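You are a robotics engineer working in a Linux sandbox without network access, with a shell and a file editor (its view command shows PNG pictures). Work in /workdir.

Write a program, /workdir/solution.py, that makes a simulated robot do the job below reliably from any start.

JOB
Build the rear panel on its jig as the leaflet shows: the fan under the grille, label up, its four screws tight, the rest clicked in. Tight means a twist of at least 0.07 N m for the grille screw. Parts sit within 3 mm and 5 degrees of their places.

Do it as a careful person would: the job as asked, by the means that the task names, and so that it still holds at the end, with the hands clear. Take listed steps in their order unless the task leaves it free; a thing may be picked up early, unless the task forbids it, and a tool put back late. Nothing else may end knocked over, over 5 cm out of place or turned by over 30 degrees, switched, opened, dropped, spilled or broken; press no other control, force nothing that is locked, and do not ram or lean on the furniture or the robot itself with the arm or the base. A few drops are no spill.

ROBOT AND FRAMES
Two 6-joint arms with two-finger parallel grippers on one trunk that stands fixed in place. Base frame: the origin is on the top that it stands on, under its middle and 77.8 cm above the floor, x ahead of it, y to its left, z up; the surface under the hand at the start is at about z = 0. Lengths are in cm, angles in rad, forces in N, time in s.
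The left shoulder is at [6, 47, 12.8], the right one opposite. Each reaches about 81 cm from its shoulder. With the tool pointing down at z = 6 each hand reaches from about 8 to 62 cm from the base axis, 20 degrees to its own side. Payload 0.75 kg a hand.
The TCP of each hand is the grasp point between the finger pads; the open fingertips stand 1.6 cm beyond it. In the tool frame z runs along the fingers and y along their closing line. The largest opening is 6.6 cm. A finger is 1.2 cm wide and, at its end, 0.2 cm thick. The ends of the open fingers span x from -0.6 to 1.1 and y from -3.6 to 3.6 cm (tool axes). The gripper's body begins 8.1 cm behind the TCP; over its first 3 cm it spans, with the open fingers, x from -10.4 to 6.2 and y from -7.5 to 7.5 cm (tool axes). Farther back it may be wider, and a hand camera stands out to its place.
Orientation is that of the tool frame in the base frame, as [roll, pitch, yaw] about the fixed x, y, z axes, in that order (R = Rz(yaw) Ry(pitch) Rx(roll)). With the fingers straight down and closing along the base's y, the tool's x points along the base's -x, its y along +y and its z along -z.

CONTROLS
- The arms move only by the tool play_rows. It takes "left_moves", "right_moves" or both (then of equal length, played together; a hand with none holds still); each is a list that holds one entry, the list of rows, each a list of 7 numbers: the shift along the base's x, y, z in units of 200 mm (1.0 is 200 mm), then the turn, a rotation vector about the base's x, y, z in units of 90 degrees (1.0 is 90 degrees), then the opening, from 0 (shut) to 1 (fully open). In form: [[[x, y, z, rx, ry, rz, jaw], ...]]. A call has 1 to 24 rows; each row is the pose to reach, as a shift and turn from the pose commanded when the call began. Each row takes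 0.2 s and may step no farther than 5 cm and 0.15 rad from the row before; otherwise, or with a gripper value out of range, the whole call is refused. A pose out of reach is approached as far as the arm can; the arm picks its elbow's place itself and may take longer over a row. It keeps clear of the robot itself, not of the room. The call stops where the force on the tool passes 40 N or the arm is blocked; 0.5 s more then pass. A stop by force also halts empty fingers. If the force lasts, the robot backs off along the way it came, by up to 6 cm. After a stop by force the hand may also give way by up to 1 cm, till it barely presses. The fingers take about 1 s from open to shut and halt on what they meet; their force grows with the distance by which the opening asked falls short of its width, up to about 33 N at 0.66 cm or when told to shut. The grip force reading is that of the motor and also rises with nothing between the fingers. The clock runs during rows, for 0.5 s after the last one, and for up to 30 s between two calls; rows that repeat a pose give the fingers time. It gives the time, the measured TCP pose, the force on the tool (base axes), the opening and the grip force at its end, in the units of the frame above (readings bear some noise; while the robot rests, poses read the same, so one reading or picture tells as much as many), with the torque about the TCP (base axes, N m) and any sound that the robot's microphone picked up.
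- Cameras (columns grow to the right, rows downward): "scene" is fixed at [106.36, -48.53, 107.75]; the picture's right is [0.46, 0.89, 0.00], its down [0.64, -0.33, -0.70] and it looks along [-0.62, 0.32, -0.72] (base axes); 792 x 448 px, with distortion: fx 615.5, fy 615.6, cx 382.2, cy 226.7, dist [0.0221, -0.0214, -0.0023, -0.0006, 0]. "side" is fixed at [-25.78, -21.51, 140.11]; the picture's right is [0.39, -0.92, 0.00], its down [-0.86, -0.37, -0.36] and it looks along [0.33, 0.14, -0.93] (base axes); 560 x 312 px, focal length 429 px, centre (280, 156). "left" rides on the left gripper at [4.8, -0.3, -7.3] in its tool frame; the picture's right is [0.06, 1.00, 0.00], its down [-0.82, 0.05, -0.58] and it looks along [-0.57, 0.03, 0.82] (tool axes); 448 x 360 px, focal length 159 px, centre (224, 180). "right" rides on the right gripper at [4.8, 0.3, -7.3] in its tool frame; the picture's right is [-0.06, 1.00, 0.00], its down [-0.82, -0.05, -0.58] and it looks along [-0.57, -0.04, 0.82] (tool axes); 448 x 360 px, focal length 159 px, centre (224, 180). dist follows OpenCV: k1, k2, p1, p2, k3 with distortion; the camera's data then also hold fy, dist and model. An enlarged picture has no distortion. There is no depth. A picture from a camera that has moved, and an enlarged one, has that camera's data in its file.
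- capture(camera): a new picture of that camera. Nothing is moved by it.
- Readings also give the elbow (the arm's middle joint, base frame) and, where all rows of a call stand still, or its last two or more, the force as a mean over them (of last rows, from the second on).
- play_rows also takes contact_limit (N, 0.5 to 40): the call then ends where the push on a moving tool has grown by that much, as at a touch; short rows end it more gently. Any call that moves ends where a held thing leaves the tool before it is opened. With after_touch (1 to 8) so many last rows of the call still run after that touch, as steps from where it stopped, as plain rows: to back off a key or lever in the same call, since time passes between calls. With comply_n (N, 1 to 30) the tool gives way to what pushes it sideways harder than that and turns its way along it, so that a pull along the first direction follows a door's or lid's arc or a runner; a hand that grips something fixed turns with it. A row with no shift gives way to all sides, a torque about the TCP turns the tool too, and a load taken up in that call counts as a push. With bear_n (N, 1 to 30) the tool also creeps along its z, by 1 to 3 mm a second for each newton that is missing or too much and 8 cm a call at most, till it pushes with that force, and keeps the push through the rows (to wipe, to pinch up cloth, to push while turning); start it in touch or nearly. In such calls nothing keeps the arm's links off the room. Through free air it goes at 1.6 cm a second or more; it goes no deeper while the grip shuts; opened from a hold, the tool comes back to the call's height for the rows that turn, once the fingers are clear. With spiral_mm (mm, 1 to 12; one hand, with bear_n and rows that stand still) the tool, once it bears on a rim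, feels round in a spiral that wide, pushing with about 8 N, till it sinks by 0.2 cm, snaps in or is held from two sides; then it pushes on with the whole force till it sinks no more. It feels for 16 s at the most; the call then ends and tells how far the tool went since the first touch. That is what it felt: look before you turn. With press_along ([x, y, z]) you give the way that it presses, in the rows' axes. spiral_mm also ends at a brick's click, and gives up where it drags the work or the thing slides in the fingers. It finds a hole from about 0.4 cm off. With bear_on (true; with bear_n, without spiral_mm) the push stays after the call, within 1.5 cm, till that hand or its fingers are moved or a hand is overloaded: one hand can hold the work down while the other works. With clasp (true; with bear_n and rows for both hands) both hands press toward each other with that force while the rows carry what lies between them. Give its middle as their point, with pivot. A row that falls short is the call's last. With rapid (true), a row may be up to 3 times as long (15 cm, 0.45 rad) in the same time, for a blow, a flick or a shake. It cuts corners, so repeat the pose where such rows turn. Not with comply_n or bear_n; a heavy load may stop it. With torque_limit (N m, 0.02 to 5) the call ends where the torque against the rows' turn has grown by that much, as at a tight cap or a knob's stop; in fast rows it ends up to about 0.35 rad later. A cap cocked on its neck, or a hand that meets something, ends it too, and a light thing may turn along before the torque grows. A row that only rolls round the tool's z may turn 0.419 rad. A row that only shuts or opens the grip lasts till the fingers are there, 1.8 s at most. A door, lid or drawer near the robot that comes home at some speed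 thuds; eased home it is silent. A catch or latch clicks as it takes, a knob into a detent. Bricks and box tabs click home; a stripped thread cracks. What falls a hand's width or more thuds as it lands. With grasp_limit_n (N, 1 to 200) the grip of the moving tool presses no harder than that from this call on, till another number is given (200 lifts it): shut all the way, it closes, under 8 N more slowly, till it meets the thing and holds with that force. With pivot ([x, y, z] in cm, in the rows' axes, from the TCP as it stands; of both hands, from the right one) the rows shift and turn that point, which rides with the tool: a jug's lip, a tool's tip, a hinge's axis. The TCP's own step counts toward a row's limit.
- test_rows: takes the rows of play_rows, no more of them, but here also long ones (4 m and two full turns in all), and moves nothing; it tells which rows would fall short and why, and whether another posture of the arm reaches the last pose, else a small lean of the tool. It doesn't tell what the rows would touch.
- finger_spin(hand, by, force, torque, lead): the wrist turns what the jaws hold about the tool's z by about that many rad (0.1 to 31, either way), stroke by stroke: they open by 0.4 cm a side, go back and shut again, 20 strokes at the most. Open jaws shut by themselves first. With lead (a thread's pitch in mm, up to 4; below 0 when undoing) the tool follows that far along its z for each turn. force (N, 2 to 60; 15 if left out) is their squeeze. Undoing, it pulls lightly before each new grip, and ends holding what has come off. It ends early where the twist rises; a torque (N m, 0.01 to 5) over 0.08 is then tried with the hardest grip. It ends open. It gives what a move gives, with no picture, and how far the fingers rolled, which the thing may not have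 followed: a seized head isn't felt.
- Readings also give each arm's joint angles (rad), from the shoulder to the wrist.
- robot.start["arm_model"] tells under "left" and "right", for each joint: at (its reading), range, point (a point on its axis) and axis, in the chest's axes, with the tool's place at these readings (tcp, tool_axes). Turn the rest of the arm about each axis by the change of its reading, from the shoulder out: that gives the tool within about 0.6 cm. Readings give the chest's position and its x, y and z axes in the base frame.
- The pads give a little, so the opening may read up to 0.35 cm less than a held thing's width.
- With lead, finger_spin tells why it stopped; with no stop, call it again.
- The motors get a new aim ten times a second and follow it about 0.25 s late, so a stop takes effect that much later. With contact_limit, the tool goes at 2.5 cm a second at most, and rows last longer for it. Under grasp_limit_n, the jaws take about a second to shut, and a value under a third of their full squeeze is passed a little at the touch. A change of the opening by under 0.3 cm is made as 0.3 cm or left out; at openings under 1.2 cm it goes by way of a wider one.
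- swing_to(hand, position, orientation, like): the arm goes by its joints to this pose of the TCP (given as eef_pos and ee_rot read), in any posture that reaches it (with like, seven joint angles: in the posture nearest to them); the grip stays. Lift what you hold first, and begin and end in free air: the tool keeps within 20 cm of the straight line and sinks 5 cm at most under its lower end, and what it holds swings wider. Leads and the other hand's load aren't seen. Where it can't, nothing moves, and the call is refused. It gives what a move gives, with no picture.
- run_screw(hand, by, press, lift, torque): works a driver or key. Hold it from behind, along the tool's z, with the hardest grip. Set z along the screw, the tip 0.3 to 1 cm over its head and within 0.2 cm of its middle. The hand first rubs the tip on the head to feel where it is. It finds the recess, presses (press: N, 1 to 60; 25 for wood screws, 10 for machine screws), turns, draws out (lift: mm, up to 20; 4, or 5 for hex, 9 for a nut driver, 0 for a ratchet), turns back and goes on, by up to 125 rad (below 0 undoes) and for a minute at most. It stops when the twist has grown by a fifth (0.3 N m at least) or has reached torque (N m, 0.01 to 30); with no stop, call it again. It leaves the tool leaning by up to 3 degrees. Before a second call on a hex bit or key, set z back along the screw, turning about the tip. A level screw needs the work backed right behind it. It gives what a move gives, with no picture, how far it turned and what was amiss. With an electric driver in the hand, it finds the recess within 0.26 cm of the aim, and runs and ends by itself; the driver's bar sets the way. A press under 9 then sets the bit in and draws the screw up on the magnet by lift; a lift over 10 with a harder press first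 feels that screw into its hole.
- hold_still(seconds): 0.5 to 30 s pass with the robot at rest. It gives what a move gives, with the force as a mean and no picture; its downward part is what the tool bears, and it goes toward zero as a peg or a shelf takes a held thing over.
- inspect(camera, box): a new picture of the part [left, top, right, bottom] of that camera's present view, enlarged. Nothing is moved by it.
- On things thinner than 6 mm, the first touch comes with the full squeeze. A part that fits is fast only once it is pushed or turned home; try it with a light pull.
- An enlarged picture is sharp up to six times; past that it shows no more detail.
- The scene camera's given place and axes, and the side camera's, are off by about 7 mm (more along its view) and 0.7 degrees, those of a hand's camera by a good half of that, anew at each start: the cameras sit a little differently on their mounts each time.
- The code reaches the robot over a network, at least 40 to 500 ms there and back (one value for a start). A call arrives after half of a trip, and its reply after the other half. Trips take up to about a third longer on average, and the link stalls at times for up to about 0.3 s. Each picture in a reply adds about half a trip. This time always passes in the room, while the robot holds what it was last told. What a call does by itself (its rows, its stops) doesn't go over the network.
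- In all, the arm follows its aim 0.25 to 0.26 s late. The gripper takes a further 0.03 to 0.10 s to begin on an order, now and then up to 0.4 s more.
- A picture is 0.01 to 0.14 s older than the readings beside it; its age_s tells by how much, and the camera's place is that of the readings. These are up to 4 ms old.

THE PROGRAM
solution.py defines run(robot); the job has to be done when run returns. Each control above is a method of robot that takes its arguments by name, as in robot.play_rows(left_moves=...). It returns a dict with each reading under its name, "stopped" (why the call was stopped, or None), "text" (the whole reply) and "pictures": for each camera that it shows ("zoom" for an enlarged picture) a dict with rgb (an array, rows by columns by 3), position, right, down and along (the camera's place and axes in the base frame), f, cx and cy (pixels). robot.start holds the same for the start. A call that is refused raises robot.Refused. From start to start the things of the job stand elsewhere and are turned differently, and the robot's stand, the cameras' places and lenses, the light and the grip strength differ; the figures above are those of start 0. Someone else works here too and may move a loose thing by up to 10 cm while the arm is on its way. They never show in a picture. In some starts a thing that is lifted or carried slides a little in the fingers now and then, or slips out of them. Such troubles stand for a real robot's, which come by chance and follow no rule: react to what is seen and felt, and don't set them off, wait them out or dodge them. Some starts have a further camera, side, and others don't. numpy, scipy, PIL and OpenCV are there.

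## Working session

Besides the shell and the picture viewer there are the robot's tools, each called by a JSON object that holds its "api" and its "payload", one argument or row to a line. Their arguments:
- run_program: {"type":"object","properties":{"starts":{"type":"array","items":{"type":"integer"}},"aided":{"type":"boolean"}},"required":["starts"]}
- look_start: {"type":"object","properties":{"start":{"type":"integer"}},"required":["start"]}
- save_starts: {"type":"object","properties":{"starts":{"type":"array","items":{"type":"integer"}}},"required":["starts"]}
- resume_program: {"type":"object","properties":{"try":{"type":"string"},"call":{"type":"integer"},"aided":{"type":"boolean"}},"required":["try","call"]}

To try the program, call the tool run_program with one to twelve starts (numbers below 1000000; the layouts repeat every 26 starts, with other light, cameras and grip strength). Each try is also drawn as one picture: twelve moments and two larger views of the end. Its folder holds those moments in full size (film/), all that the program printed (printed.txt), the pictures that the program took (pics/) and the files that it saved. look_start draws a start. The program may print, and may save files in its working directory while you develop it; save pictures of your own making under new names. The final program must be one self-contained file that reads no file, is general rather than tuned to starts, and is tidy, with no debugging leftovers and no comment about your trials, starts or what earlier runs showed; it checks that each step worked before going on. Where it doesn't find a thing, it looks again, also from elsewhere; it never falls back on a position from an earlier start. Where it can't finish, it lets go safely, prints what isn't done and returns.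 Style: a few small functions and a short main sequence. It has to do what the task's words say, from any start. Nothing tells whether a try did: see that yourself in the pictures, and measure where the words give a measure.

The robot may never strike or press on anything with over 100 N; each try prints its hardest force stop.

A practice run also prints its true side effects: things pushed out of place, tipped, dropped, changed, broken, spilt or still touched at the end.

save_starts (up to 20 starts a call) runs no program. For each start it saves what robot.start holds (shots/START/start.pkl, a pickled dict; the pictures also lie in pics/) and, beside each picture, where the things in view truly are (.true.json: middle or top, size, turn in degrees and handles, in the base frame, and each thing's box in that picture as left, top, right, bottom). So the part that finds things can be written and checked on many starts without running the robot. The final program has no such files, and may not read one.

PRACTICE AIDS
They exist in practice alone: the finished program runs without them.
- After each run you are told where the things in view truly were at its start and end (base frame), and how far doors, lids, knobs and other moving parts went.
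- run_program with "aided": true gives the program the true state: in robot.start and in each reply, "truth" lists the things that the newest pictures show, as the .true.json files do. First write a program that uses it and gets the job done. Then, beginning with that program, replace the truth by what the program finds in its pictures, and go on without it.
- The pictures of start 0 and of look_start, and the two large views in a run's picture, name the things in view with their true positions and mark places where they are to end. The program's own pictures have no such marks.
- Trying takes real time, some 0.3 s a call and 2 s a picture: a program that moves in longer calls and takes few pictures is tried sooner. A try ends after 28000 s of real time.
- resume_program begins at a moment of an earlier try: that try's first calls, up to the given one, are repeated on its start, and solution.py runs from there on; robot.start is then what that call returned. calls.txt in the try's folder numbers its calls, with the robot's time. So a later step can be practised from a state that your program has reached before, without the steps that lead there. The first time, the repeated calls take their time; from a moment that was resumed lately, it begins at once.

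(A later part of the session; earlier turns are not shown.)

```bash
cd /workdir && wc -l src/*.py
```

```text
  111 src/a_geom.py
  206 src/b_vision.py
   64 src/c_models.py
  274 src/d_arm.py
  116 src/e_calib.py
   25 src/f_room.py
   69 src/g_kinds.py
  200 src/h_find.py
  102 src/i_plan.py
  209 src/j_handle.py
  146 src/k_job.py
 1522 total
```

```bash
cd /workdir && cat src/a_geom.py src/b_vision.py src/c_models.py src/d_arm.py
```

```text
"""Builds the rear panel on its jig with two arms and their hand cameras.

Lengths are in cm, angles in rad unless a name says degrees, poses are 4 x 4 matrices.
"""
from collections import Counter
from contextlib import suppress
from itertools import compress, product

import cv2
import numpy as np
from scipy.optimize import least_squares
from scipy.spatial import ConvexHull
from scipy.spatial.transform import Rotation

# ---------------------------------------------------------------- geometry

X, Y, Z = np.eye(3)
DOWN = np.diag([-1.0, 1.0, -1.0, 1.0])
norm, inv = np.linalg.norm, np.linalg.inv


class Trouble(Exception):
    """A step did not work out."""


class Lost(Trouble):
    """A part is not where it was taken to be."""

    def __init__(self, part):
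        super().__init__('the %s is not where it was' % part.kind.name)
        self.part = part


def pose(place=(0, 0, 0), turn=(0, 0, 0)):
    T = np.eye(4)
    T[:3, :3], T[:3, 3] = cv2.Rodrigues(np.array(turn, float))[0], place
    return T


def spin(axis, degrees):
    return pose(turn=np.radians(degrees) * axis)


def apply(T, points):
    return np.asarray(points, float) @ T[:3, :3].T + T[:3, 3]


def nudge(T, step):
    """T shifted by step[:3] and turned about its own origin by step[3:], in the outer axes."""
    out = pose(turn=step[3:]) @ T
    out[:3, 3] = T[:3, 3] + step[:3]
    return out


def between(A, B):
    """The step that nudges A onto B."""
    return np.r_[B[:3, 3] - A[:3, 3], Rotation.from_matrix(B[:3, :3] @ A[:3, :3].T).as_rotvec()]


def raised(T, height):
    return pose(height * Z) @ T


def heading(vector):
    return np.degrees(np.arctan2(vector[1], vector[0]))


def turns(axis, angles):
    """Rotation matrices about the y (1) or z (2) axis."""
    R = np.zeros(np.shape(angles) + (3, 3))
    i, j = (axis + 1) % 3, (axis + 2) % 3
    R[..., axis, axis] = 1
    R[..., i, i] = R[..., j, j] = np.cos(angles)
    R[..., j, i] = np.sin(angles)
    R[..., i, j] = -np.sin(angles)
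    return R


# ---------------------------------------------------------------- kinematics

UPPER_ARM, FOREARM, HAND = np.array([6.0, 0, 30]), 30.0, 20.0
JOINT_LOW = np.array([-1.5, -1.75, 0.45, -3.0, 0.25, -3.0])
JOINT_HIGH = np.array([2.1, 1.19, 3.05, 3.0, 2.16, 3.0])


def shoulder(sign):
    return np.array([6.0, -47 * sign, 12.8])


def forward(q, sign):
    """Tool poses, elbows and wrists for joint angles (..., 6); sign is 1 right, -1 left."""
    upper = turns(2, sign * q[..., 0]) @ turns(1, q[..., 1])
    fore = upper @ turns(1, q[..., 2])
    T = np.zeros(q.shape[:-1] + (4, 4))
    T[..., :3, :3] = fore @ turns(2, sign * q[..., 3]) @ turns(1, q[..., 4]) @ turns(2, sign * q[..., 5])
    elbow = shoulder(sign) + upper @ UPPER_ARM
    wrist = elbow + FOREARM * fore[..., 2]
    T[..., :3, 3], T[..., 3, 3] = wrist + HAND * T[..., :3, 2], 1
    return T, elbow, wrist


def inverse(T, sign):
    """Elbow-up joint angles for tool poses (..., 4, 4)."""
    x, y, z = np.moveaxis(T[..., :3, 3] - HAND * T[..., :3, 2] - shoulder(sign), -1, 0)
    upper, crook = norm(UPPER_ARM), np.arctan2(UPPER_ARM[0], UPPER_ARM[2])
    bend = np.arccos(np.clip((x * x + y * y + z * z - upper ** 2 - FOREARM ** 2) / (2 * upper * FOREARM), -1, 1))
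    pan = np.arctan2(y, x)
    lift = np.arctan2(np.hypot(x, y), z) - np.arctan2(FOREARM * np.sin(bend), upper + FOREARM * np.cos(bend))
    W = np.swapaxes(turns(2, pan) @ turns(1, lift + bend), -1, -2) @ T[..., :3, :3]
    return np.stack([sign * pan, lift - crook, bend + crook, sign * np.arctan2(W[..., 1, 2], W[..., 0, 2]),
                     np.arccos(np.clip(W[..., 2, 2], -1, 1)), sign * np.arctan2(W[..., 2, 1], -W[..., 2, 0])], -1)


# ---------------------------------------------------------------- shapes and pictures

def rect(length, width, z, x=0, y=0):
    return np.array([[x + a * length / 2, y + b * width / 2, z] for a, b in ((-1, -1), (1, -1), (1, 1), (-1, 1))])


def ring(diameter, z, x=0, y=0, corners=20):
    a = np.arange(corners) * 2 * np.pi / corners + 0.01
    return np.c_[x + diameter / 2 * np.cos(a), y + diameter / 2 * np.sin(a), np.full(corners, z)]


def box(length, width, low, high, x=0, y=0):
    return np.vstack([rect(length, width, low, x, y), rect(length, width, high, x, y)])


def rounded(length, width, radius, low, high):
    return np.vstack([box(length - 2 * radius * (1 - np.cos(a)), width - 2 * radius * (1 - np.sin(a)), low, high)
                      for a in np.radians([0, 30, 60, 90])])


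def plug(length, width, low, high, chamfer):
    return np.vstack([rect(length - 2 * chamfer, width - 2 * chamfer, low), box(length, width, low + chamfer, high)])


def lathe(*rings):
    return np.vstack([ring(diameter, z) for diameter, z in rings])


class Shape:
    """Convex solids, marks (anticlockwise outlines on upward faces), and sheets with holes.

    A sheet is a box with the outlines of the holes through it; it hides nothing.
    """

    def __init__(self, solids, marks=(), sheet=None, holes=()):
        self.solids = list(solids) + ([] if sheet is None else [sheet])
        self.points, self.opaque = np.vstack(self.solids), len(solids)
        self.faces, edges = [], []
        for solid in self.solids:
            hull = ConvexHull(solid)
            self.faces.append(np.unique(hull.equations.round(5), axis=0))
            for (i, corner), j in np.ndenumerate(hull.neighbors):
                a, b = hull.equations[[i, j], :3]
                if j > i and a @ b < 0.9999:
                    edges.append((*solid[np.delete(hull.simplices[i], corner)], a, b, a @ b < 0.8))
        rims = [(mark, Z, True) for mark in marks] + [(hole, Z, False) for hole in holes]
        rims += [(hole * (1, 1, 0), -Z, False) for hole in holes]
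        for rim, face, sharp in rims:
            for a, b in zip(rim, np.roll(rim, -1, 0)):
                edges.append((a, b, face, np.cross(Z, b - a), sharp))
        self.starts, self.ends, *self.sides, self.sharp = map(np.array, zip(*edges))
        self.middle = (self.points.min(0) + self.points.max(0)) / 2
        self.radius = norm(self.points - self.middle, axis=1).max()

    def distance(self, points):
        return np.min([(points @ faces[:, :3].T + faces[:, 3]).max(-1) for faces in self.faces], 0)

    def hides(self, eye, points, margin=-0.01):
        hidden = np.zeros(len(points), bool)
        for faces in self.faces[:self.opaque]:
            a, b = points @ faces[:, :3].T + faces[:, 3] - margin, faces[:, :3] @ eye + faces[:, 3] - margin
            cut = a / (a - b + 1e-12)
            enter, leave = np.where((a > 0) & (b <= 0), cut, 0), np.where((a <= 0) & (b > 0), cut, 1)
            hidden |= (enter.max(1) < leave.min(1)) & ~((a > 0) & (b > 0)).any(1)
        return hidden

    def visible_edges(self, view, T, spacing=4):
        """Points every few pixels along the outlines and creases in view, and their directions."""
        eye = apply(inv(T), view.T[:3, 3])
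        start, run = self.starts, self.ends - self.starts
        sight = eye - start - run / 2
        facing = ((np.array(self.sides) * sight).sum(-1) > 0).sum(0)
        count = norm(np.cross(run, sight), axis=1) / (sight ** 2).sum(1) * view.f / spacing
        count = np.minimum(count, 600) * ((facing == 1) | (facing == 2) & self.sharp)
        ends = np.r_[0, np.cumsum(count)]
        marks = np.arange(0.5, ends[-1])
        edge = np.searchsorted(ends, marks) - 1
        points = start[edge] + run[edge] * ((marks - ends[edge]) / count[edge])[:, None]
        keep = np.flatnonzero(view.sees(apply(T, points)))
        keep = keep[~self.hides(eye, points[keep])]
        return points[keep], run[edge[keep]]


class View:
    """A picture, its camera's pose, the (shape, pose) pairs that block its sight, and the ball that is heeded in it."""

    def __init__(self, picture, T, blockers=()):
        self.rgb, self.f, self.T, self.blockers = picture['rgb'], picture['f'], T, list(blockers)
        self.centre, self.scope = np.array([picture['cx'], picture['cy']]) - 0.5, (0, np.inf)
        self.smooth, self.edges = cv2.GaussianBlur(self.rgb.astype(np.float32), (0, 0), 0.8), None

    def project(self, points):
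        local = apply(inv(self.T), points)
        return local[..., :2] / np.maximum(local[..., 2:], 1e-3) * self.f + self.centre

    def on_level(self, pixels, z):
        rays = np.insert((np.asarray(pixels, float) - self.centre) / self.f, 2, 1, -1) @ self.T[:3, :3].T
        return self.T[:3, 3] + rays * (z - self.T[2, 3]) / np.minimum(rays[..., 2:], -1e-3)

    def sees(self, points):
        pixels = self.project(points)
        seen = (pixels > 3).all(1) & (pixels < np.array(self.rgb.shape[1::-1]) - 4).all(1)
        seen &= norm(points - self.scope[0], axis=1) < self.scope[1]
        for shape, T in self.blockers:
            seen[seen] = ~shape.hides(apply(inv(T), self.T[:3, 3]), apply(inv(T), points[seen]), 0.07)
        return seen

    def silhouette(self, solids, T):
        mask = np.zeros(self.rgb.shape[:2], np.uint8)
        for solid in solids:
            corners = np.clip(self.project(apply(T, solid)), -1e4, 1e4) * 16
            cv2.fillConvexPoly(mask, cv2.convexHull(corners.astype(np.int32)), 1, shift=4)
        return mask

    def foreign(self):
        """The pixels that show neither the green bench nor the blue plate of the jig."""
        red, green, blue = np.moveaxis(self.smooth, -1, 0)
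        tint, light = (green - red) / (green + red + 20), np.maximum(green, blue)
        ground = tint > max(np.percentile(tint, 85), 0.18) - 0.095
        return ~ground | (light < 0.35 * np.median(np.r_[light[ground], 0]))

    def colours(self, pixels):
        u, v = np.moveaxis(pixels.astype(np.float32), -1, 0)
        return cv2.remap(self.smooth, u, v, cv2.INTER_CUBIC, borderMode=cv2.BORDER_REPLICATE)

    def edginess(self, pixels, along):
        """How clearly an edge runs near each pixel in the direction given for it, from 0 to 1."""
        if self.edges is None:
            down, right = np.gradient(self.smooth, axis=(0, 1))
            slopes = [norm(down * np.cos(a) - right * np.sin(a), axis=2) for a in np.arange(8) * np.pi / 8]
            clear = np.clip((2 * np.array(slopes) - np.roll(slopes, 4, 0) - 3) / 10, 0, 1)
            self.edges = np.array([cv2.GaussianBlur(cv2.dilate(e, np.ones((3, 3))), (0, 0), 2) for e in clear])
        u, v = np.moveaxis(np.clip(pixels, 0, np.array(self.rgb.shape[1::-1]) - 1).round().astype(int), -1, 0)
        return self.edges[(np.arctan2(along[:, 1], along[:, 0]) * 8 / np.pi).round().astype(int) % 8, v, u]

    def find_edges(self, points, directions, reach):
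        """Looks across each model edge for the picture's edge: its pixel, normal and weight."""
        pixels = self.project(points)
        along = self.project(points + 1e-3 * directions) - pixels
        along /= norm(along, axis=1)[:, None] + 1e-12
        across = along[:, ::-1] * (1, -1)
        steps = np.arange(-reach - 1.5, reach + 1.6, 0.5)
        lines = pixels[:, None] + steps[:, None] * across[:, None]
        profile = sum(self.colours(lines + side * along[:, None]) for side in (-1.3, 0, 1.3)) / 3
        slope = norm(profile[:, 2:] - profile[:, :-2], axis=2)
        left, mid, right, steps = slope[:, :-2], slope[:, 1:-1], slope[:, 2:], steps[2:-2]
        merit = ((mid > left) & (mid >= right)) * np.sqrt(mid) * np.exp(-0.7 * (steps / reach) ** 2)
        best = np.arange(len(points)), merit.argmax(1)
        weight = np.clip((mid[best] - 3) / 10, 0, 1) * (merit[best] > 0)
        peak = 0.25 * (left - right)[best] / np.minimum((left - 2 * mid + right)[best], -1e-6)
        return pixels + (steps[best[1]] + np.clip(peak, -0.5, 0.5))[:, None] * across, across, weight

    def slopes(self, points, across, origin):
        """How far the points move across their edges, in pixels, for a nudge about origin."""
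        local = apply(inv(self.T), points)
        pull = np.c_[across, -(across * local[:, :2]).sum(1) / local[:, 2]] * self.f / local[:, 2:]
        pull = pull @ self.T[:3, :3].T
        return np.c_[pull, np.cross(points - origin, pull)]


class Fit:
    """The pose of a shape, refined till its edges lie on those in the view.

    spread is how far the guess may be off, as a nudge of the frame axes. share is the part of the shape's
    edges that was found, snug the part that fits closely, and weight what the view tells of the pose.
    """

    def __init__(self, view, shape, guess, spread, reaches, axes=None, start=None):
        prior = inv(nudges(guess, spread, axes))
        prior, self.share, self.snug, self.weight = prior.T @ prior, 0.0, 0.0, np.zeros((6, 6))
        self.T = guess if start is None else start
        for reach in reaches:
            points, directions = shape.visible_edges(view, self.T)
            if not len(points):
                break
            pixels, across, found = view.find_edges(apply(self.T, points), directions @ self.T[:3, :3].T, reach)
            for _ in range(3):
                miss = ((pixels - view.project(apply(self.T, points))) * across).sum(1)
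                slopes = view.slopes(apply(self.T, points), across, self.T[:3, 3])
                weighted = slopes.T * found / (1 + (3 * miss / reach) ** 2) / 4
                self.weight, self.share = weighted @ slopes, np.mean(found * (abs(miss) < 1.5))
                self.snug = np.mean(found / (1 + (miss / 0.6) ** 2))
                pull = weighted @ miss - prior @ between(guess, self.T)
                self.T = nudge(self.T, np.linalg.solve(self.weight + prior, pull))


def nudges(T, spread, axes):
    """As columns, the nudges of T that come of nudging the frame axes by each part of the spread."""
    axes = pose(T[:3, 3]) if axes is None else axes
    R = axes[:3, :3]
    return np.block([[R, np.cross(R.T, T[:3, 3] - axes[:3, 3]).T], [0 * R, R]]) * spread


def seek(view, shape, guess, spread, axes=None):
    """The best fit from the likeliest of many poses scattered round the guess."""
    points, directions = shape.visible_edges(view, guess, 7)
    steps = np.random.default_rng(0).normal(size=(1500, 6)) @ nudges(guess, spread, axes).T
    if len(points):
        points, directions = apply(guess, points), directions @ guess[:3, :3].T
        moved = points + steps[:, None, :3] + np.cross(steps[:, None, 3:], points - guess[:3, 3])
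        along = view.project(points + 1e-3 * directions) - view.project(points)
        steps = steps[np.argsort(-view.edginess(view.project(moved), along).mean(1))]
    starts = [guess] + [nudge(guess, step) for step in steps[:4]]
    return max((Fit(view, shape, guess, spread, (7, 5, 3, 3), axes, start) for start in starts), key=lambda fit: fit.share)


# ---------------------------------------------------------------- the things of the job

TIP = np.array([0.35, 0, 1.64])                      # middle of the fingertips' end, in the tool frame
OPEN, SHUT = 6.6, 0.06
FAN_X, PANEL_LEVEL, SHEET = -8, 3.5, 0.2
SCREW_HOLES = [(FAN_X + a, b) for a, b in ((-2.5, -2.5), (2.5, 2.5), (-2.5, 2.5), (2.5, -2.5))]
< truncated lines 326-370 >
...   [ring(0.73, 1.4), ring(0.557, 1.4)])
ROCKER = Shape([plug(1.9, 1.28, 0, 1.3, 0.15), box(2.19, 1.55, 1.3, 1.6),
                paddle((-0.85, 1.8), (0, 1.89)), paddle((0, 1.89), (0.85, 2.15))])
INLET = Shape([plug(2.7, 1.95, 0, 1.8, 0.18), rounded(3.1, 2.4, 0.2, 1.8, 2.5)],
              [np.c_[[-1.2, 1.2, 1.2, 0.7, -0.7, -1.2], [-0.8, -0.8, 0.3, 0.8, 0.8, 0.3], [2.5] * 6]])
GROMMET = Shape([lathe((1.3, 0), (1.59, 0.19), (1.59, 0.7)), lathe((2.3, 0.7), (2.3, 1.3), (2.02, 1.42))])
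PORT_BLANK = blank(10.6, 3.6, 9.94, 2.93, 4.4, 0.56)
SLOT_BLANK = blank(7.82, 1.71, 6.98, 1.09, 3.6, 0.47)
JIG_FITTINGS = [*JIG.solids[1:], box(8.2, 1, 1, 1.05, 0, -5.7), *(box(1, 1, 1, 1.2, x, y) for x in (-17.4, 17.4) for y in (-5.6, 5.6))]
LEAFLET = Shape([np.vstack([rect(42.5, 19, 0), rect(42.5, 4, 26.5, 0, 7.5)])])
DRIVER_STAND = Shape([box(20, 8, 0, 6), *(lathe((4.6, 6), (4.6, top)) + x * X for x, top in ((-4.35, 19), (4.35, 23.5)))])
SCREW_REST = Shape([box(11, 3, 0, 1.2)])


# ---------------------------------------------------------------- the room and the arms

USUAL_LAG = np.array([[-2, -32, -11, -3, -4, -3], [2, -2, 1, 3, 4, 3]]) / 1000   # of joints going down, going up
STIFFNESS = np.array([8, 25, 35, 2, 12, 1]) * 1000                               # of the joints, in N cm per rad
BERTH = 2.5                                          # the clearance kept on the way, where there is room
CHANCE = np.random.default_rng(0)


class Thing:
    """Something to keep clear of. In pictures it hides what its cover does."""

    def __init__(self, shape, T, cover=None):
        self.shape, self.T, self.cover = shape, T, shape.solids if cover is None else cover


def clearance(spheres, things):
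    """The least gap between each set of spheres (..., n, 4) and the bench or the things."""
    centres, radii = spheres[..., :3], spheres[..., 3]
    gaps = centres[..., 2] - radii
    for thing in things:
        local = apply(inv(thing.T), centres)
        low, high = thing.shape.points.min(0), thing.shape.points.max(0)
        near = np.maximum(low - local, local - high).max(-1) - radii < np.minimum(gaps, BERTH + 0.5)
        gaps[near] = np.minimum(gaps[near], thing.shape.distance(local[near]) - radii[near])
    return gaps.min(-1)


def hand_spheres(opening, spare):
    """Spheres that cover the hand, its bulky parts with some room to spare."""
    sections = [finger_section(opening, back) for back in (0, 0.35, 0.8, 1.4, 2.2, 3.2)]
    finger = np.vstack([*sections, *((s[:2] + s[2:]) / 2 for s in sections)])
    side = np.vstack([np.c_[finger, np.zeros(len(finger))],
                      *((x, opening / 2 + 1.6, z, 1.5 + spare / 2) for x in (-1.3, 1) for z in (-3.6, -6.2)),
                      *((x, y, z, radius + spare) for x, y, z, radius in (
                          (0, 5.2, -10.3, 3), (0, 2, -10.3, 3), (-7.6, 1.3, -11.5, 3), (4.8, 0.3, -8, 1.6)))])
    return np.vstack([side, side * (1, -1, 1, 1), (0, 0, -15, 3.5 + spare), (0, 0, -20, 4 + spare)])


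class Arm:
    """One arm. Poses given to it are true ones; it allows for its calibration and its joints' friction."""

    def __init__(self, robot, side, things):
        self.robot, self.side, self.sign, self.things = robot, side, 1 if side == 'right' else -1, things
        self.errors = np.zeros(14)                   # joint zeros, sag of shoulder and elbow, camera mount
        self.lag, self.jaw, self.other, self.parked, self.said = USUAL_LAG, OPEN, None, True, ''
        self.load = self.held = self.pinch = None    # the part in the hand, its pose in the tool, its width
        self.read(robot.start)
        self.aim = forward(self.q, self.sign)[0]
        self.mount = inv(self.aim) @ camera_pose(robot.start['pictures'][side])

    def read(self, reply):
        turn = Rotation.from_euler('xyz', reply[self.side + '_ee_rot']).as_rotvec()
        self.q = inverse(pose(reply[self.side + '_eef_pos'], turn), self.sign)
        self.opening, self.posture = reply[self.side + '_gripper_width'], list(reply[self.side + '_joint angles'])
        self.thrust, self.twist = reply[self.side + '_ft_force'][2], reply[self.side + '_moment'][2]
        self.said += reply['text']

    def bend(self, q, errors):
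        fore = np.sin(q[..., 1] + q[..., 2])
        loads = np.stack([np.sin(q[..., 1] + 0.2) + 0.7 * fore - 1, fore - 0.8], -1)
        return errors[:6] + (loads * errors[6:8]) @ np.eye(6)[1:3]

    def tool(self, q=None, errors=None):
        q, errors = self.q if q is None else q, self.errors if errors is None else errors
        return forward(q + self.bend(q, errors), self.sign)[0]

    def camera(self, q, errors):
        return self.tool(q, errors) @ nudge(self.mount, errors[8:])

    def joints(self, T):
        q = inverse(T, self.sign)
        return q - self.bend(q, self.errors)

    def gaps(self, q, opening, spare, skip=()):
        """The clearance of hand, forearm and load in each posture; -1 where it is out of reach."""
        outward = 6 * np.cos(q[..., 1]) + 30 * np.sin(q[..., 1]) + FOREARM * np.sin(q[..., 1] + q[..., 2])
        reachable = ((q > JOINT_LOW) & (q < JOINT_HIGH)).all(-1) & (outward > 5)
        gaps, q = np.full(reachable.shape, -1.0), q[reachable]
        T, elbow, wrist = forward(q + self.bend(q, self.errors), self.sign)
        hand = hand_spheres(opening, spare)
        if self.load and self.load not in skip:
            hand = np.vstack([hand, np.insert(apply(self.held, self.load.kind.skin), 3, 0, 1)])
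        centres = [hand[:, :3] @ T[:, :3, :3].transpose(0, 2, 1) + T[:, None, :3, 3],
                   wrist[:, None] + np.linspace(0.2, 1, 5)[:, None] * (elbow - wrist)[:, None]]
        radii = np.r_[hand[:, 3], [3.5 + spare] * 5]
        spheres = np.insert(np.concatenate(centres, 1), 3, radii, 2)
        gaps[reachable] = clearance(spheres, [t for t in self.things if t is not self.load and t not in skip])
        return gaps

    def steps(self, path, pace=1.0):
        """The path through these postures, cut into rows."""
        rows = []
        for a, b in zip(path, path[1:]):
            poses = forward(np.linspace(a, b, 9), self.sign)[0]
            size = max(max(norm(d[:3]) / 3.8, norm(d[3:]) / 0.11) for d in map(between, poses, poses[1:]))
            rows += list(np.linspace(a, b, 2 + int(8 * size / pace))[1:])
        return np.array(rows)

    def play(self, aims, **options):
        """Sends joint aims as rows. False where the arm did not go as told."""
        self.said = ''
        for first in range(0, len(aims), 24):
            poses = forward(np.array(aims[first:first + 24]), self.sign)[0]
            rows = [[*(between(self.aim, T) / np.repeat([20, np.pi / 2], 3)).tolist(), self.jaw / OPEN] for T in poses]
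            reply = self.robot.play_rows(**{self.side + '_moves': [rows]}, **options)
            self.read(reply)
            now = forward(self.q, self.sign)[0]
            astray = norm(between(poses[-1], now) * np.repeat([1, 25], 3)) > 9
            halted = reply['stopped'] or astray or 'out of reach' in self.said or 'bear_n' in options
            self.aim = now if halted else poses[-1]
            if halted:
                self.resync()
            if self.load:
                self.load.T = self.tool() @ self.held
                if self.opening < SHUT:
                    part, self.load = self.load, None
                    raise Lost(part)
            if halted:
                return False
        return True

    def resync(self):
        """Commands the arm afresh to stay where it is, so that the commanded pose is known."""
        aim = forward(self.q + self.lag.mean(0), self.sign)[0]
        orientation = Rotation.from_matrix(aim[:3, :3]).as_euler('xyz').tolist()
        with suppress(self.robot.Refused):
            self.read(self.robot.swing_to(hand=self.side, position=aim[:3, 3].tolist(), orientation=orientation, like=self.posture))
            self.aim = aim

    def follow(self, path, pace=1.0, learn=True, **options):
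        """Goes through the postures, each joint led by its lag, and learns the lags from where it ends."""
        rows = self.steps([self.q, *path], pace)
        moves = np.diff(rows, axis=0, prepend=[self.q])
        ways = np.sign(moves) * (abs(moves) > 3e-4)
        aims = rows + self.lag.mean(0) + ways * np.diff(self.lag, axis=0) / 2
        first = inverse(self.aim, self.sign)
        aims = self.steps([first, (first + aims[0]) / 2, *aims, aims[-1]], 1.25)
        far = abs(rows[-1] - self.q).max() > 0.15
        done = self.play(aims, **options)
        if done and learn:
            used = np.array([ways[-1] < 0, ways[-1] > 0])
            change = np.clip(rows[-1] - self.q, -0.015, 0.015) * (0.45 * used + (0.3 if far else 0.15) * used[::-1])
            self.lag = USUAL_LAG + np.clip(self.lag + change - USUAL_LAG, -0.025, 0.025)
        return done

    def slide(self, T, pace=0.5, **options):
        """Moves the tool in a straight line."""
        now = self.tool()
        step = between(now, T)
        shares = np.linspace(0, 1, 2 + int(norm(step[:3]) / 1.8))[1:]
        return self.follow(self.joints(np.array([nudge(now, step * share) for share in shares])), pace, **options)

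    def settle(self, T, tolerance=0.05, point=TIP, height=1.0):
        """Corrects till that point of the tool is where T has it, stirring as few joints as will do.

        height is how much a miss upward or downward counts.
        """
        weights = np.array([1, 1, height, 6, 6, 6])
        for _ in range(10):
            now, *stirred = self.tool(self.q + 1e-3 * np.eye(7, 6, -1)) @ pose(point)
            miss = between(now, T @ pose(point)) * weights
            if norm(miss[:3]) < tolerance and norm(miss[3:]) < 0.08:
                break
            if norm(miss) > 0.5:
                self.slide(T)
                continue
            slopes = 1e3 * np.array([between(now, other) * weights for other in stirred]).T
            choices = [slopes * used for used in product((0, 1), repeat=6) if any(used)]
            best = min(choices, key=lambda J: norm(J @ np.linalg.pinv(J) @ miss - miss) ** 2 + norm(0.0012 * J) ** 2)
            self.follow([self.q + np.linalg.pinv(best) @ miss])
        if norm(miss) > 0.5:
            raise Trouble('the %s hand does not get to its place' % self.side)

    def press(self, q, point, force):
        """Aims beyond this posture so far that, held there, that point of the tool presses straight down."""
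        heights = (self.tool(q + 1e-3 * np.eye(7, 6, -1)) @ pose(point))[:, 2, 3]
        aim = q + self.lag.mean(0) - force * 1e3 * (heights[1:] - heights[0]) / STIFFNESS
        self.play([*self.steps([inverse(self.aim, self.sign), aim], 0.15), aim])

    def dipped(self, q, depth):
        """The posture in which the shoulder alone has lowered the tool by depth."""
        return q + depth / norm((self.tool(q)[:3, 3] - shoulder(self.sign))[:2]) * np.eye(6)[1]

    def route(self, goal):
        """Postures by which the arm gets to goal, keeping clear of everything."""
        ends = np.clip([self.q, goal], JOINT_LOW + 1e-3, JOINT_HIGH - 1e-3)
        tools, room = self.tool(ends), self.gaps(ends, self.jaw, 0.5) - 0.3

        def clear(a, b):
            rows = self.steps([a, b], 0.5)
            away = norm(self.tool(rows)[:, None, :3, 3] - tools[:, :3, 3], axis=2)
            return (self.gaps(rows, self.jaw, 0.5) > np.minimum((room + 0.15 * away).min(1), BERTH)).all()

        vias = [ends[1], *(self.joints(raised(T, height)) for height in (5, 10, 16) for T in tools)]
        vias += list(np.tile(ends, (200, 1)) + CHANCE.normal((0, -0.25, 0, 0, 0, 0), (0.3, 0.3, 0.4, 0.4, 0.4, 0.9), (400, 6)))
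        trees = [[ends[0]]], [[goal]]
        for via in vias:
            paths = [min(tree, key=lambda path: norm(path[-1] - via)) for tree in trees]
            free = [clear(path[-1], via) for path in paths]
            if all(free):
                return shortened([*paths[0], via, *paths[1][::-1]], clear)[1:]
            for tree, path in compress(zip(trees, paths), free):
                tree.append([*path, via])
        raise Trouble('no clear way for the %s arm' % self.side)

    def travel(self, T):
        if not self.other.parked:
            park(self.other)
        self.parked = False
        for _ in range(3):
            if self.follow(self.route(self.joints(T)), 0.7 if self.load else 1.0):
                return
        raise Trouble('the %s arm cannot get there' % self.side)

    def grip(self, opening, **options):
        self.jaw = min(opening, OPEN)
        self.play([self.q + self.lag.mean(0)] * 3, **options)

    def look(self, point=None, size=None):
        """A view from the hand camera; with a point, enlarged to show so many cm round it."""
        if point is None:
            picture = self.robot.capture(camera=self.side)['pictures'][self.side]
        else:
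            local = apply(inv(self.camera(self.q, self.errors)), point)
            half = np.array([224, 180]) * np.clip(size / 2 * 159 / 180 / local[2], 1 / 6, 1)
            middle = np.clip(local[:2] / local[2] * 159 + (224, 180), half, (448, 360) - half)
            frame = np.r_[middle - half, middle + half].round().astype(int).tolist()
            picture = self.robot.inspect(camera=self.side, box=frame)['pictures']['zoom']
        return View(picture, self.camera(self.q, self.errors), [(fingers(self.opening, 0, 5.9, 9), self.tool())])


def shortened(path, clear):
    """The path without the postures that it can do without."""
    if len(path) < 3:
        return path
    last = next((i for i in range(len(path) - 1, 1, -1) if clear(path[0], path[i])), 1)
    return [path[0], *shortened(path[last:], clear)]


def camera_pose(picture):
    axes = np.array([picture['right'], picture['down'], picture['along']]).T
    return pose(picture['position'], Rotation.from_matrix(axes).as_rotvec())


def sight(point, bearing, slant, distance):
    """The tool pose from which the camera sees a point just clear of the fingertips.

    The line of sight has that bearing and slants so many degrees from the vertical.
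    """
    line = pose(point) @ spin(Z, bearing) @ spin(Y, -slant) @ pose(distance * Z)
    return line @ spin(Y, 15) @ DOWN @ pose((-4.8, 0, 7.3))


def view_from(arm, poses, point=None, size=None, costs=0):
    """Looks at a point from the handiest of these poses; None if none is free."""
    q = arm.joints(np.array(poses))
    costs = np.where(arm.gaps(q, OPEN, 0.5) > 1.5, costs + 0.3 * abs(q - arm.q).max(1), np.inf)
    for best in np.argsort(costs)[:3]:
        try:
            if np.isfinite(costs[best]):
                arm.travel(poses[best])
                return arm.look(point, size)
        except Trouble:
            continue
    return None


def park(arm):
    arm.jaw = arm.jaw if arm.load else OPEN
    arm.travel(pose((28, -47 * arm.sign, 31)) @ DOWN)
    arm.resync()
    arm.parked = True
```

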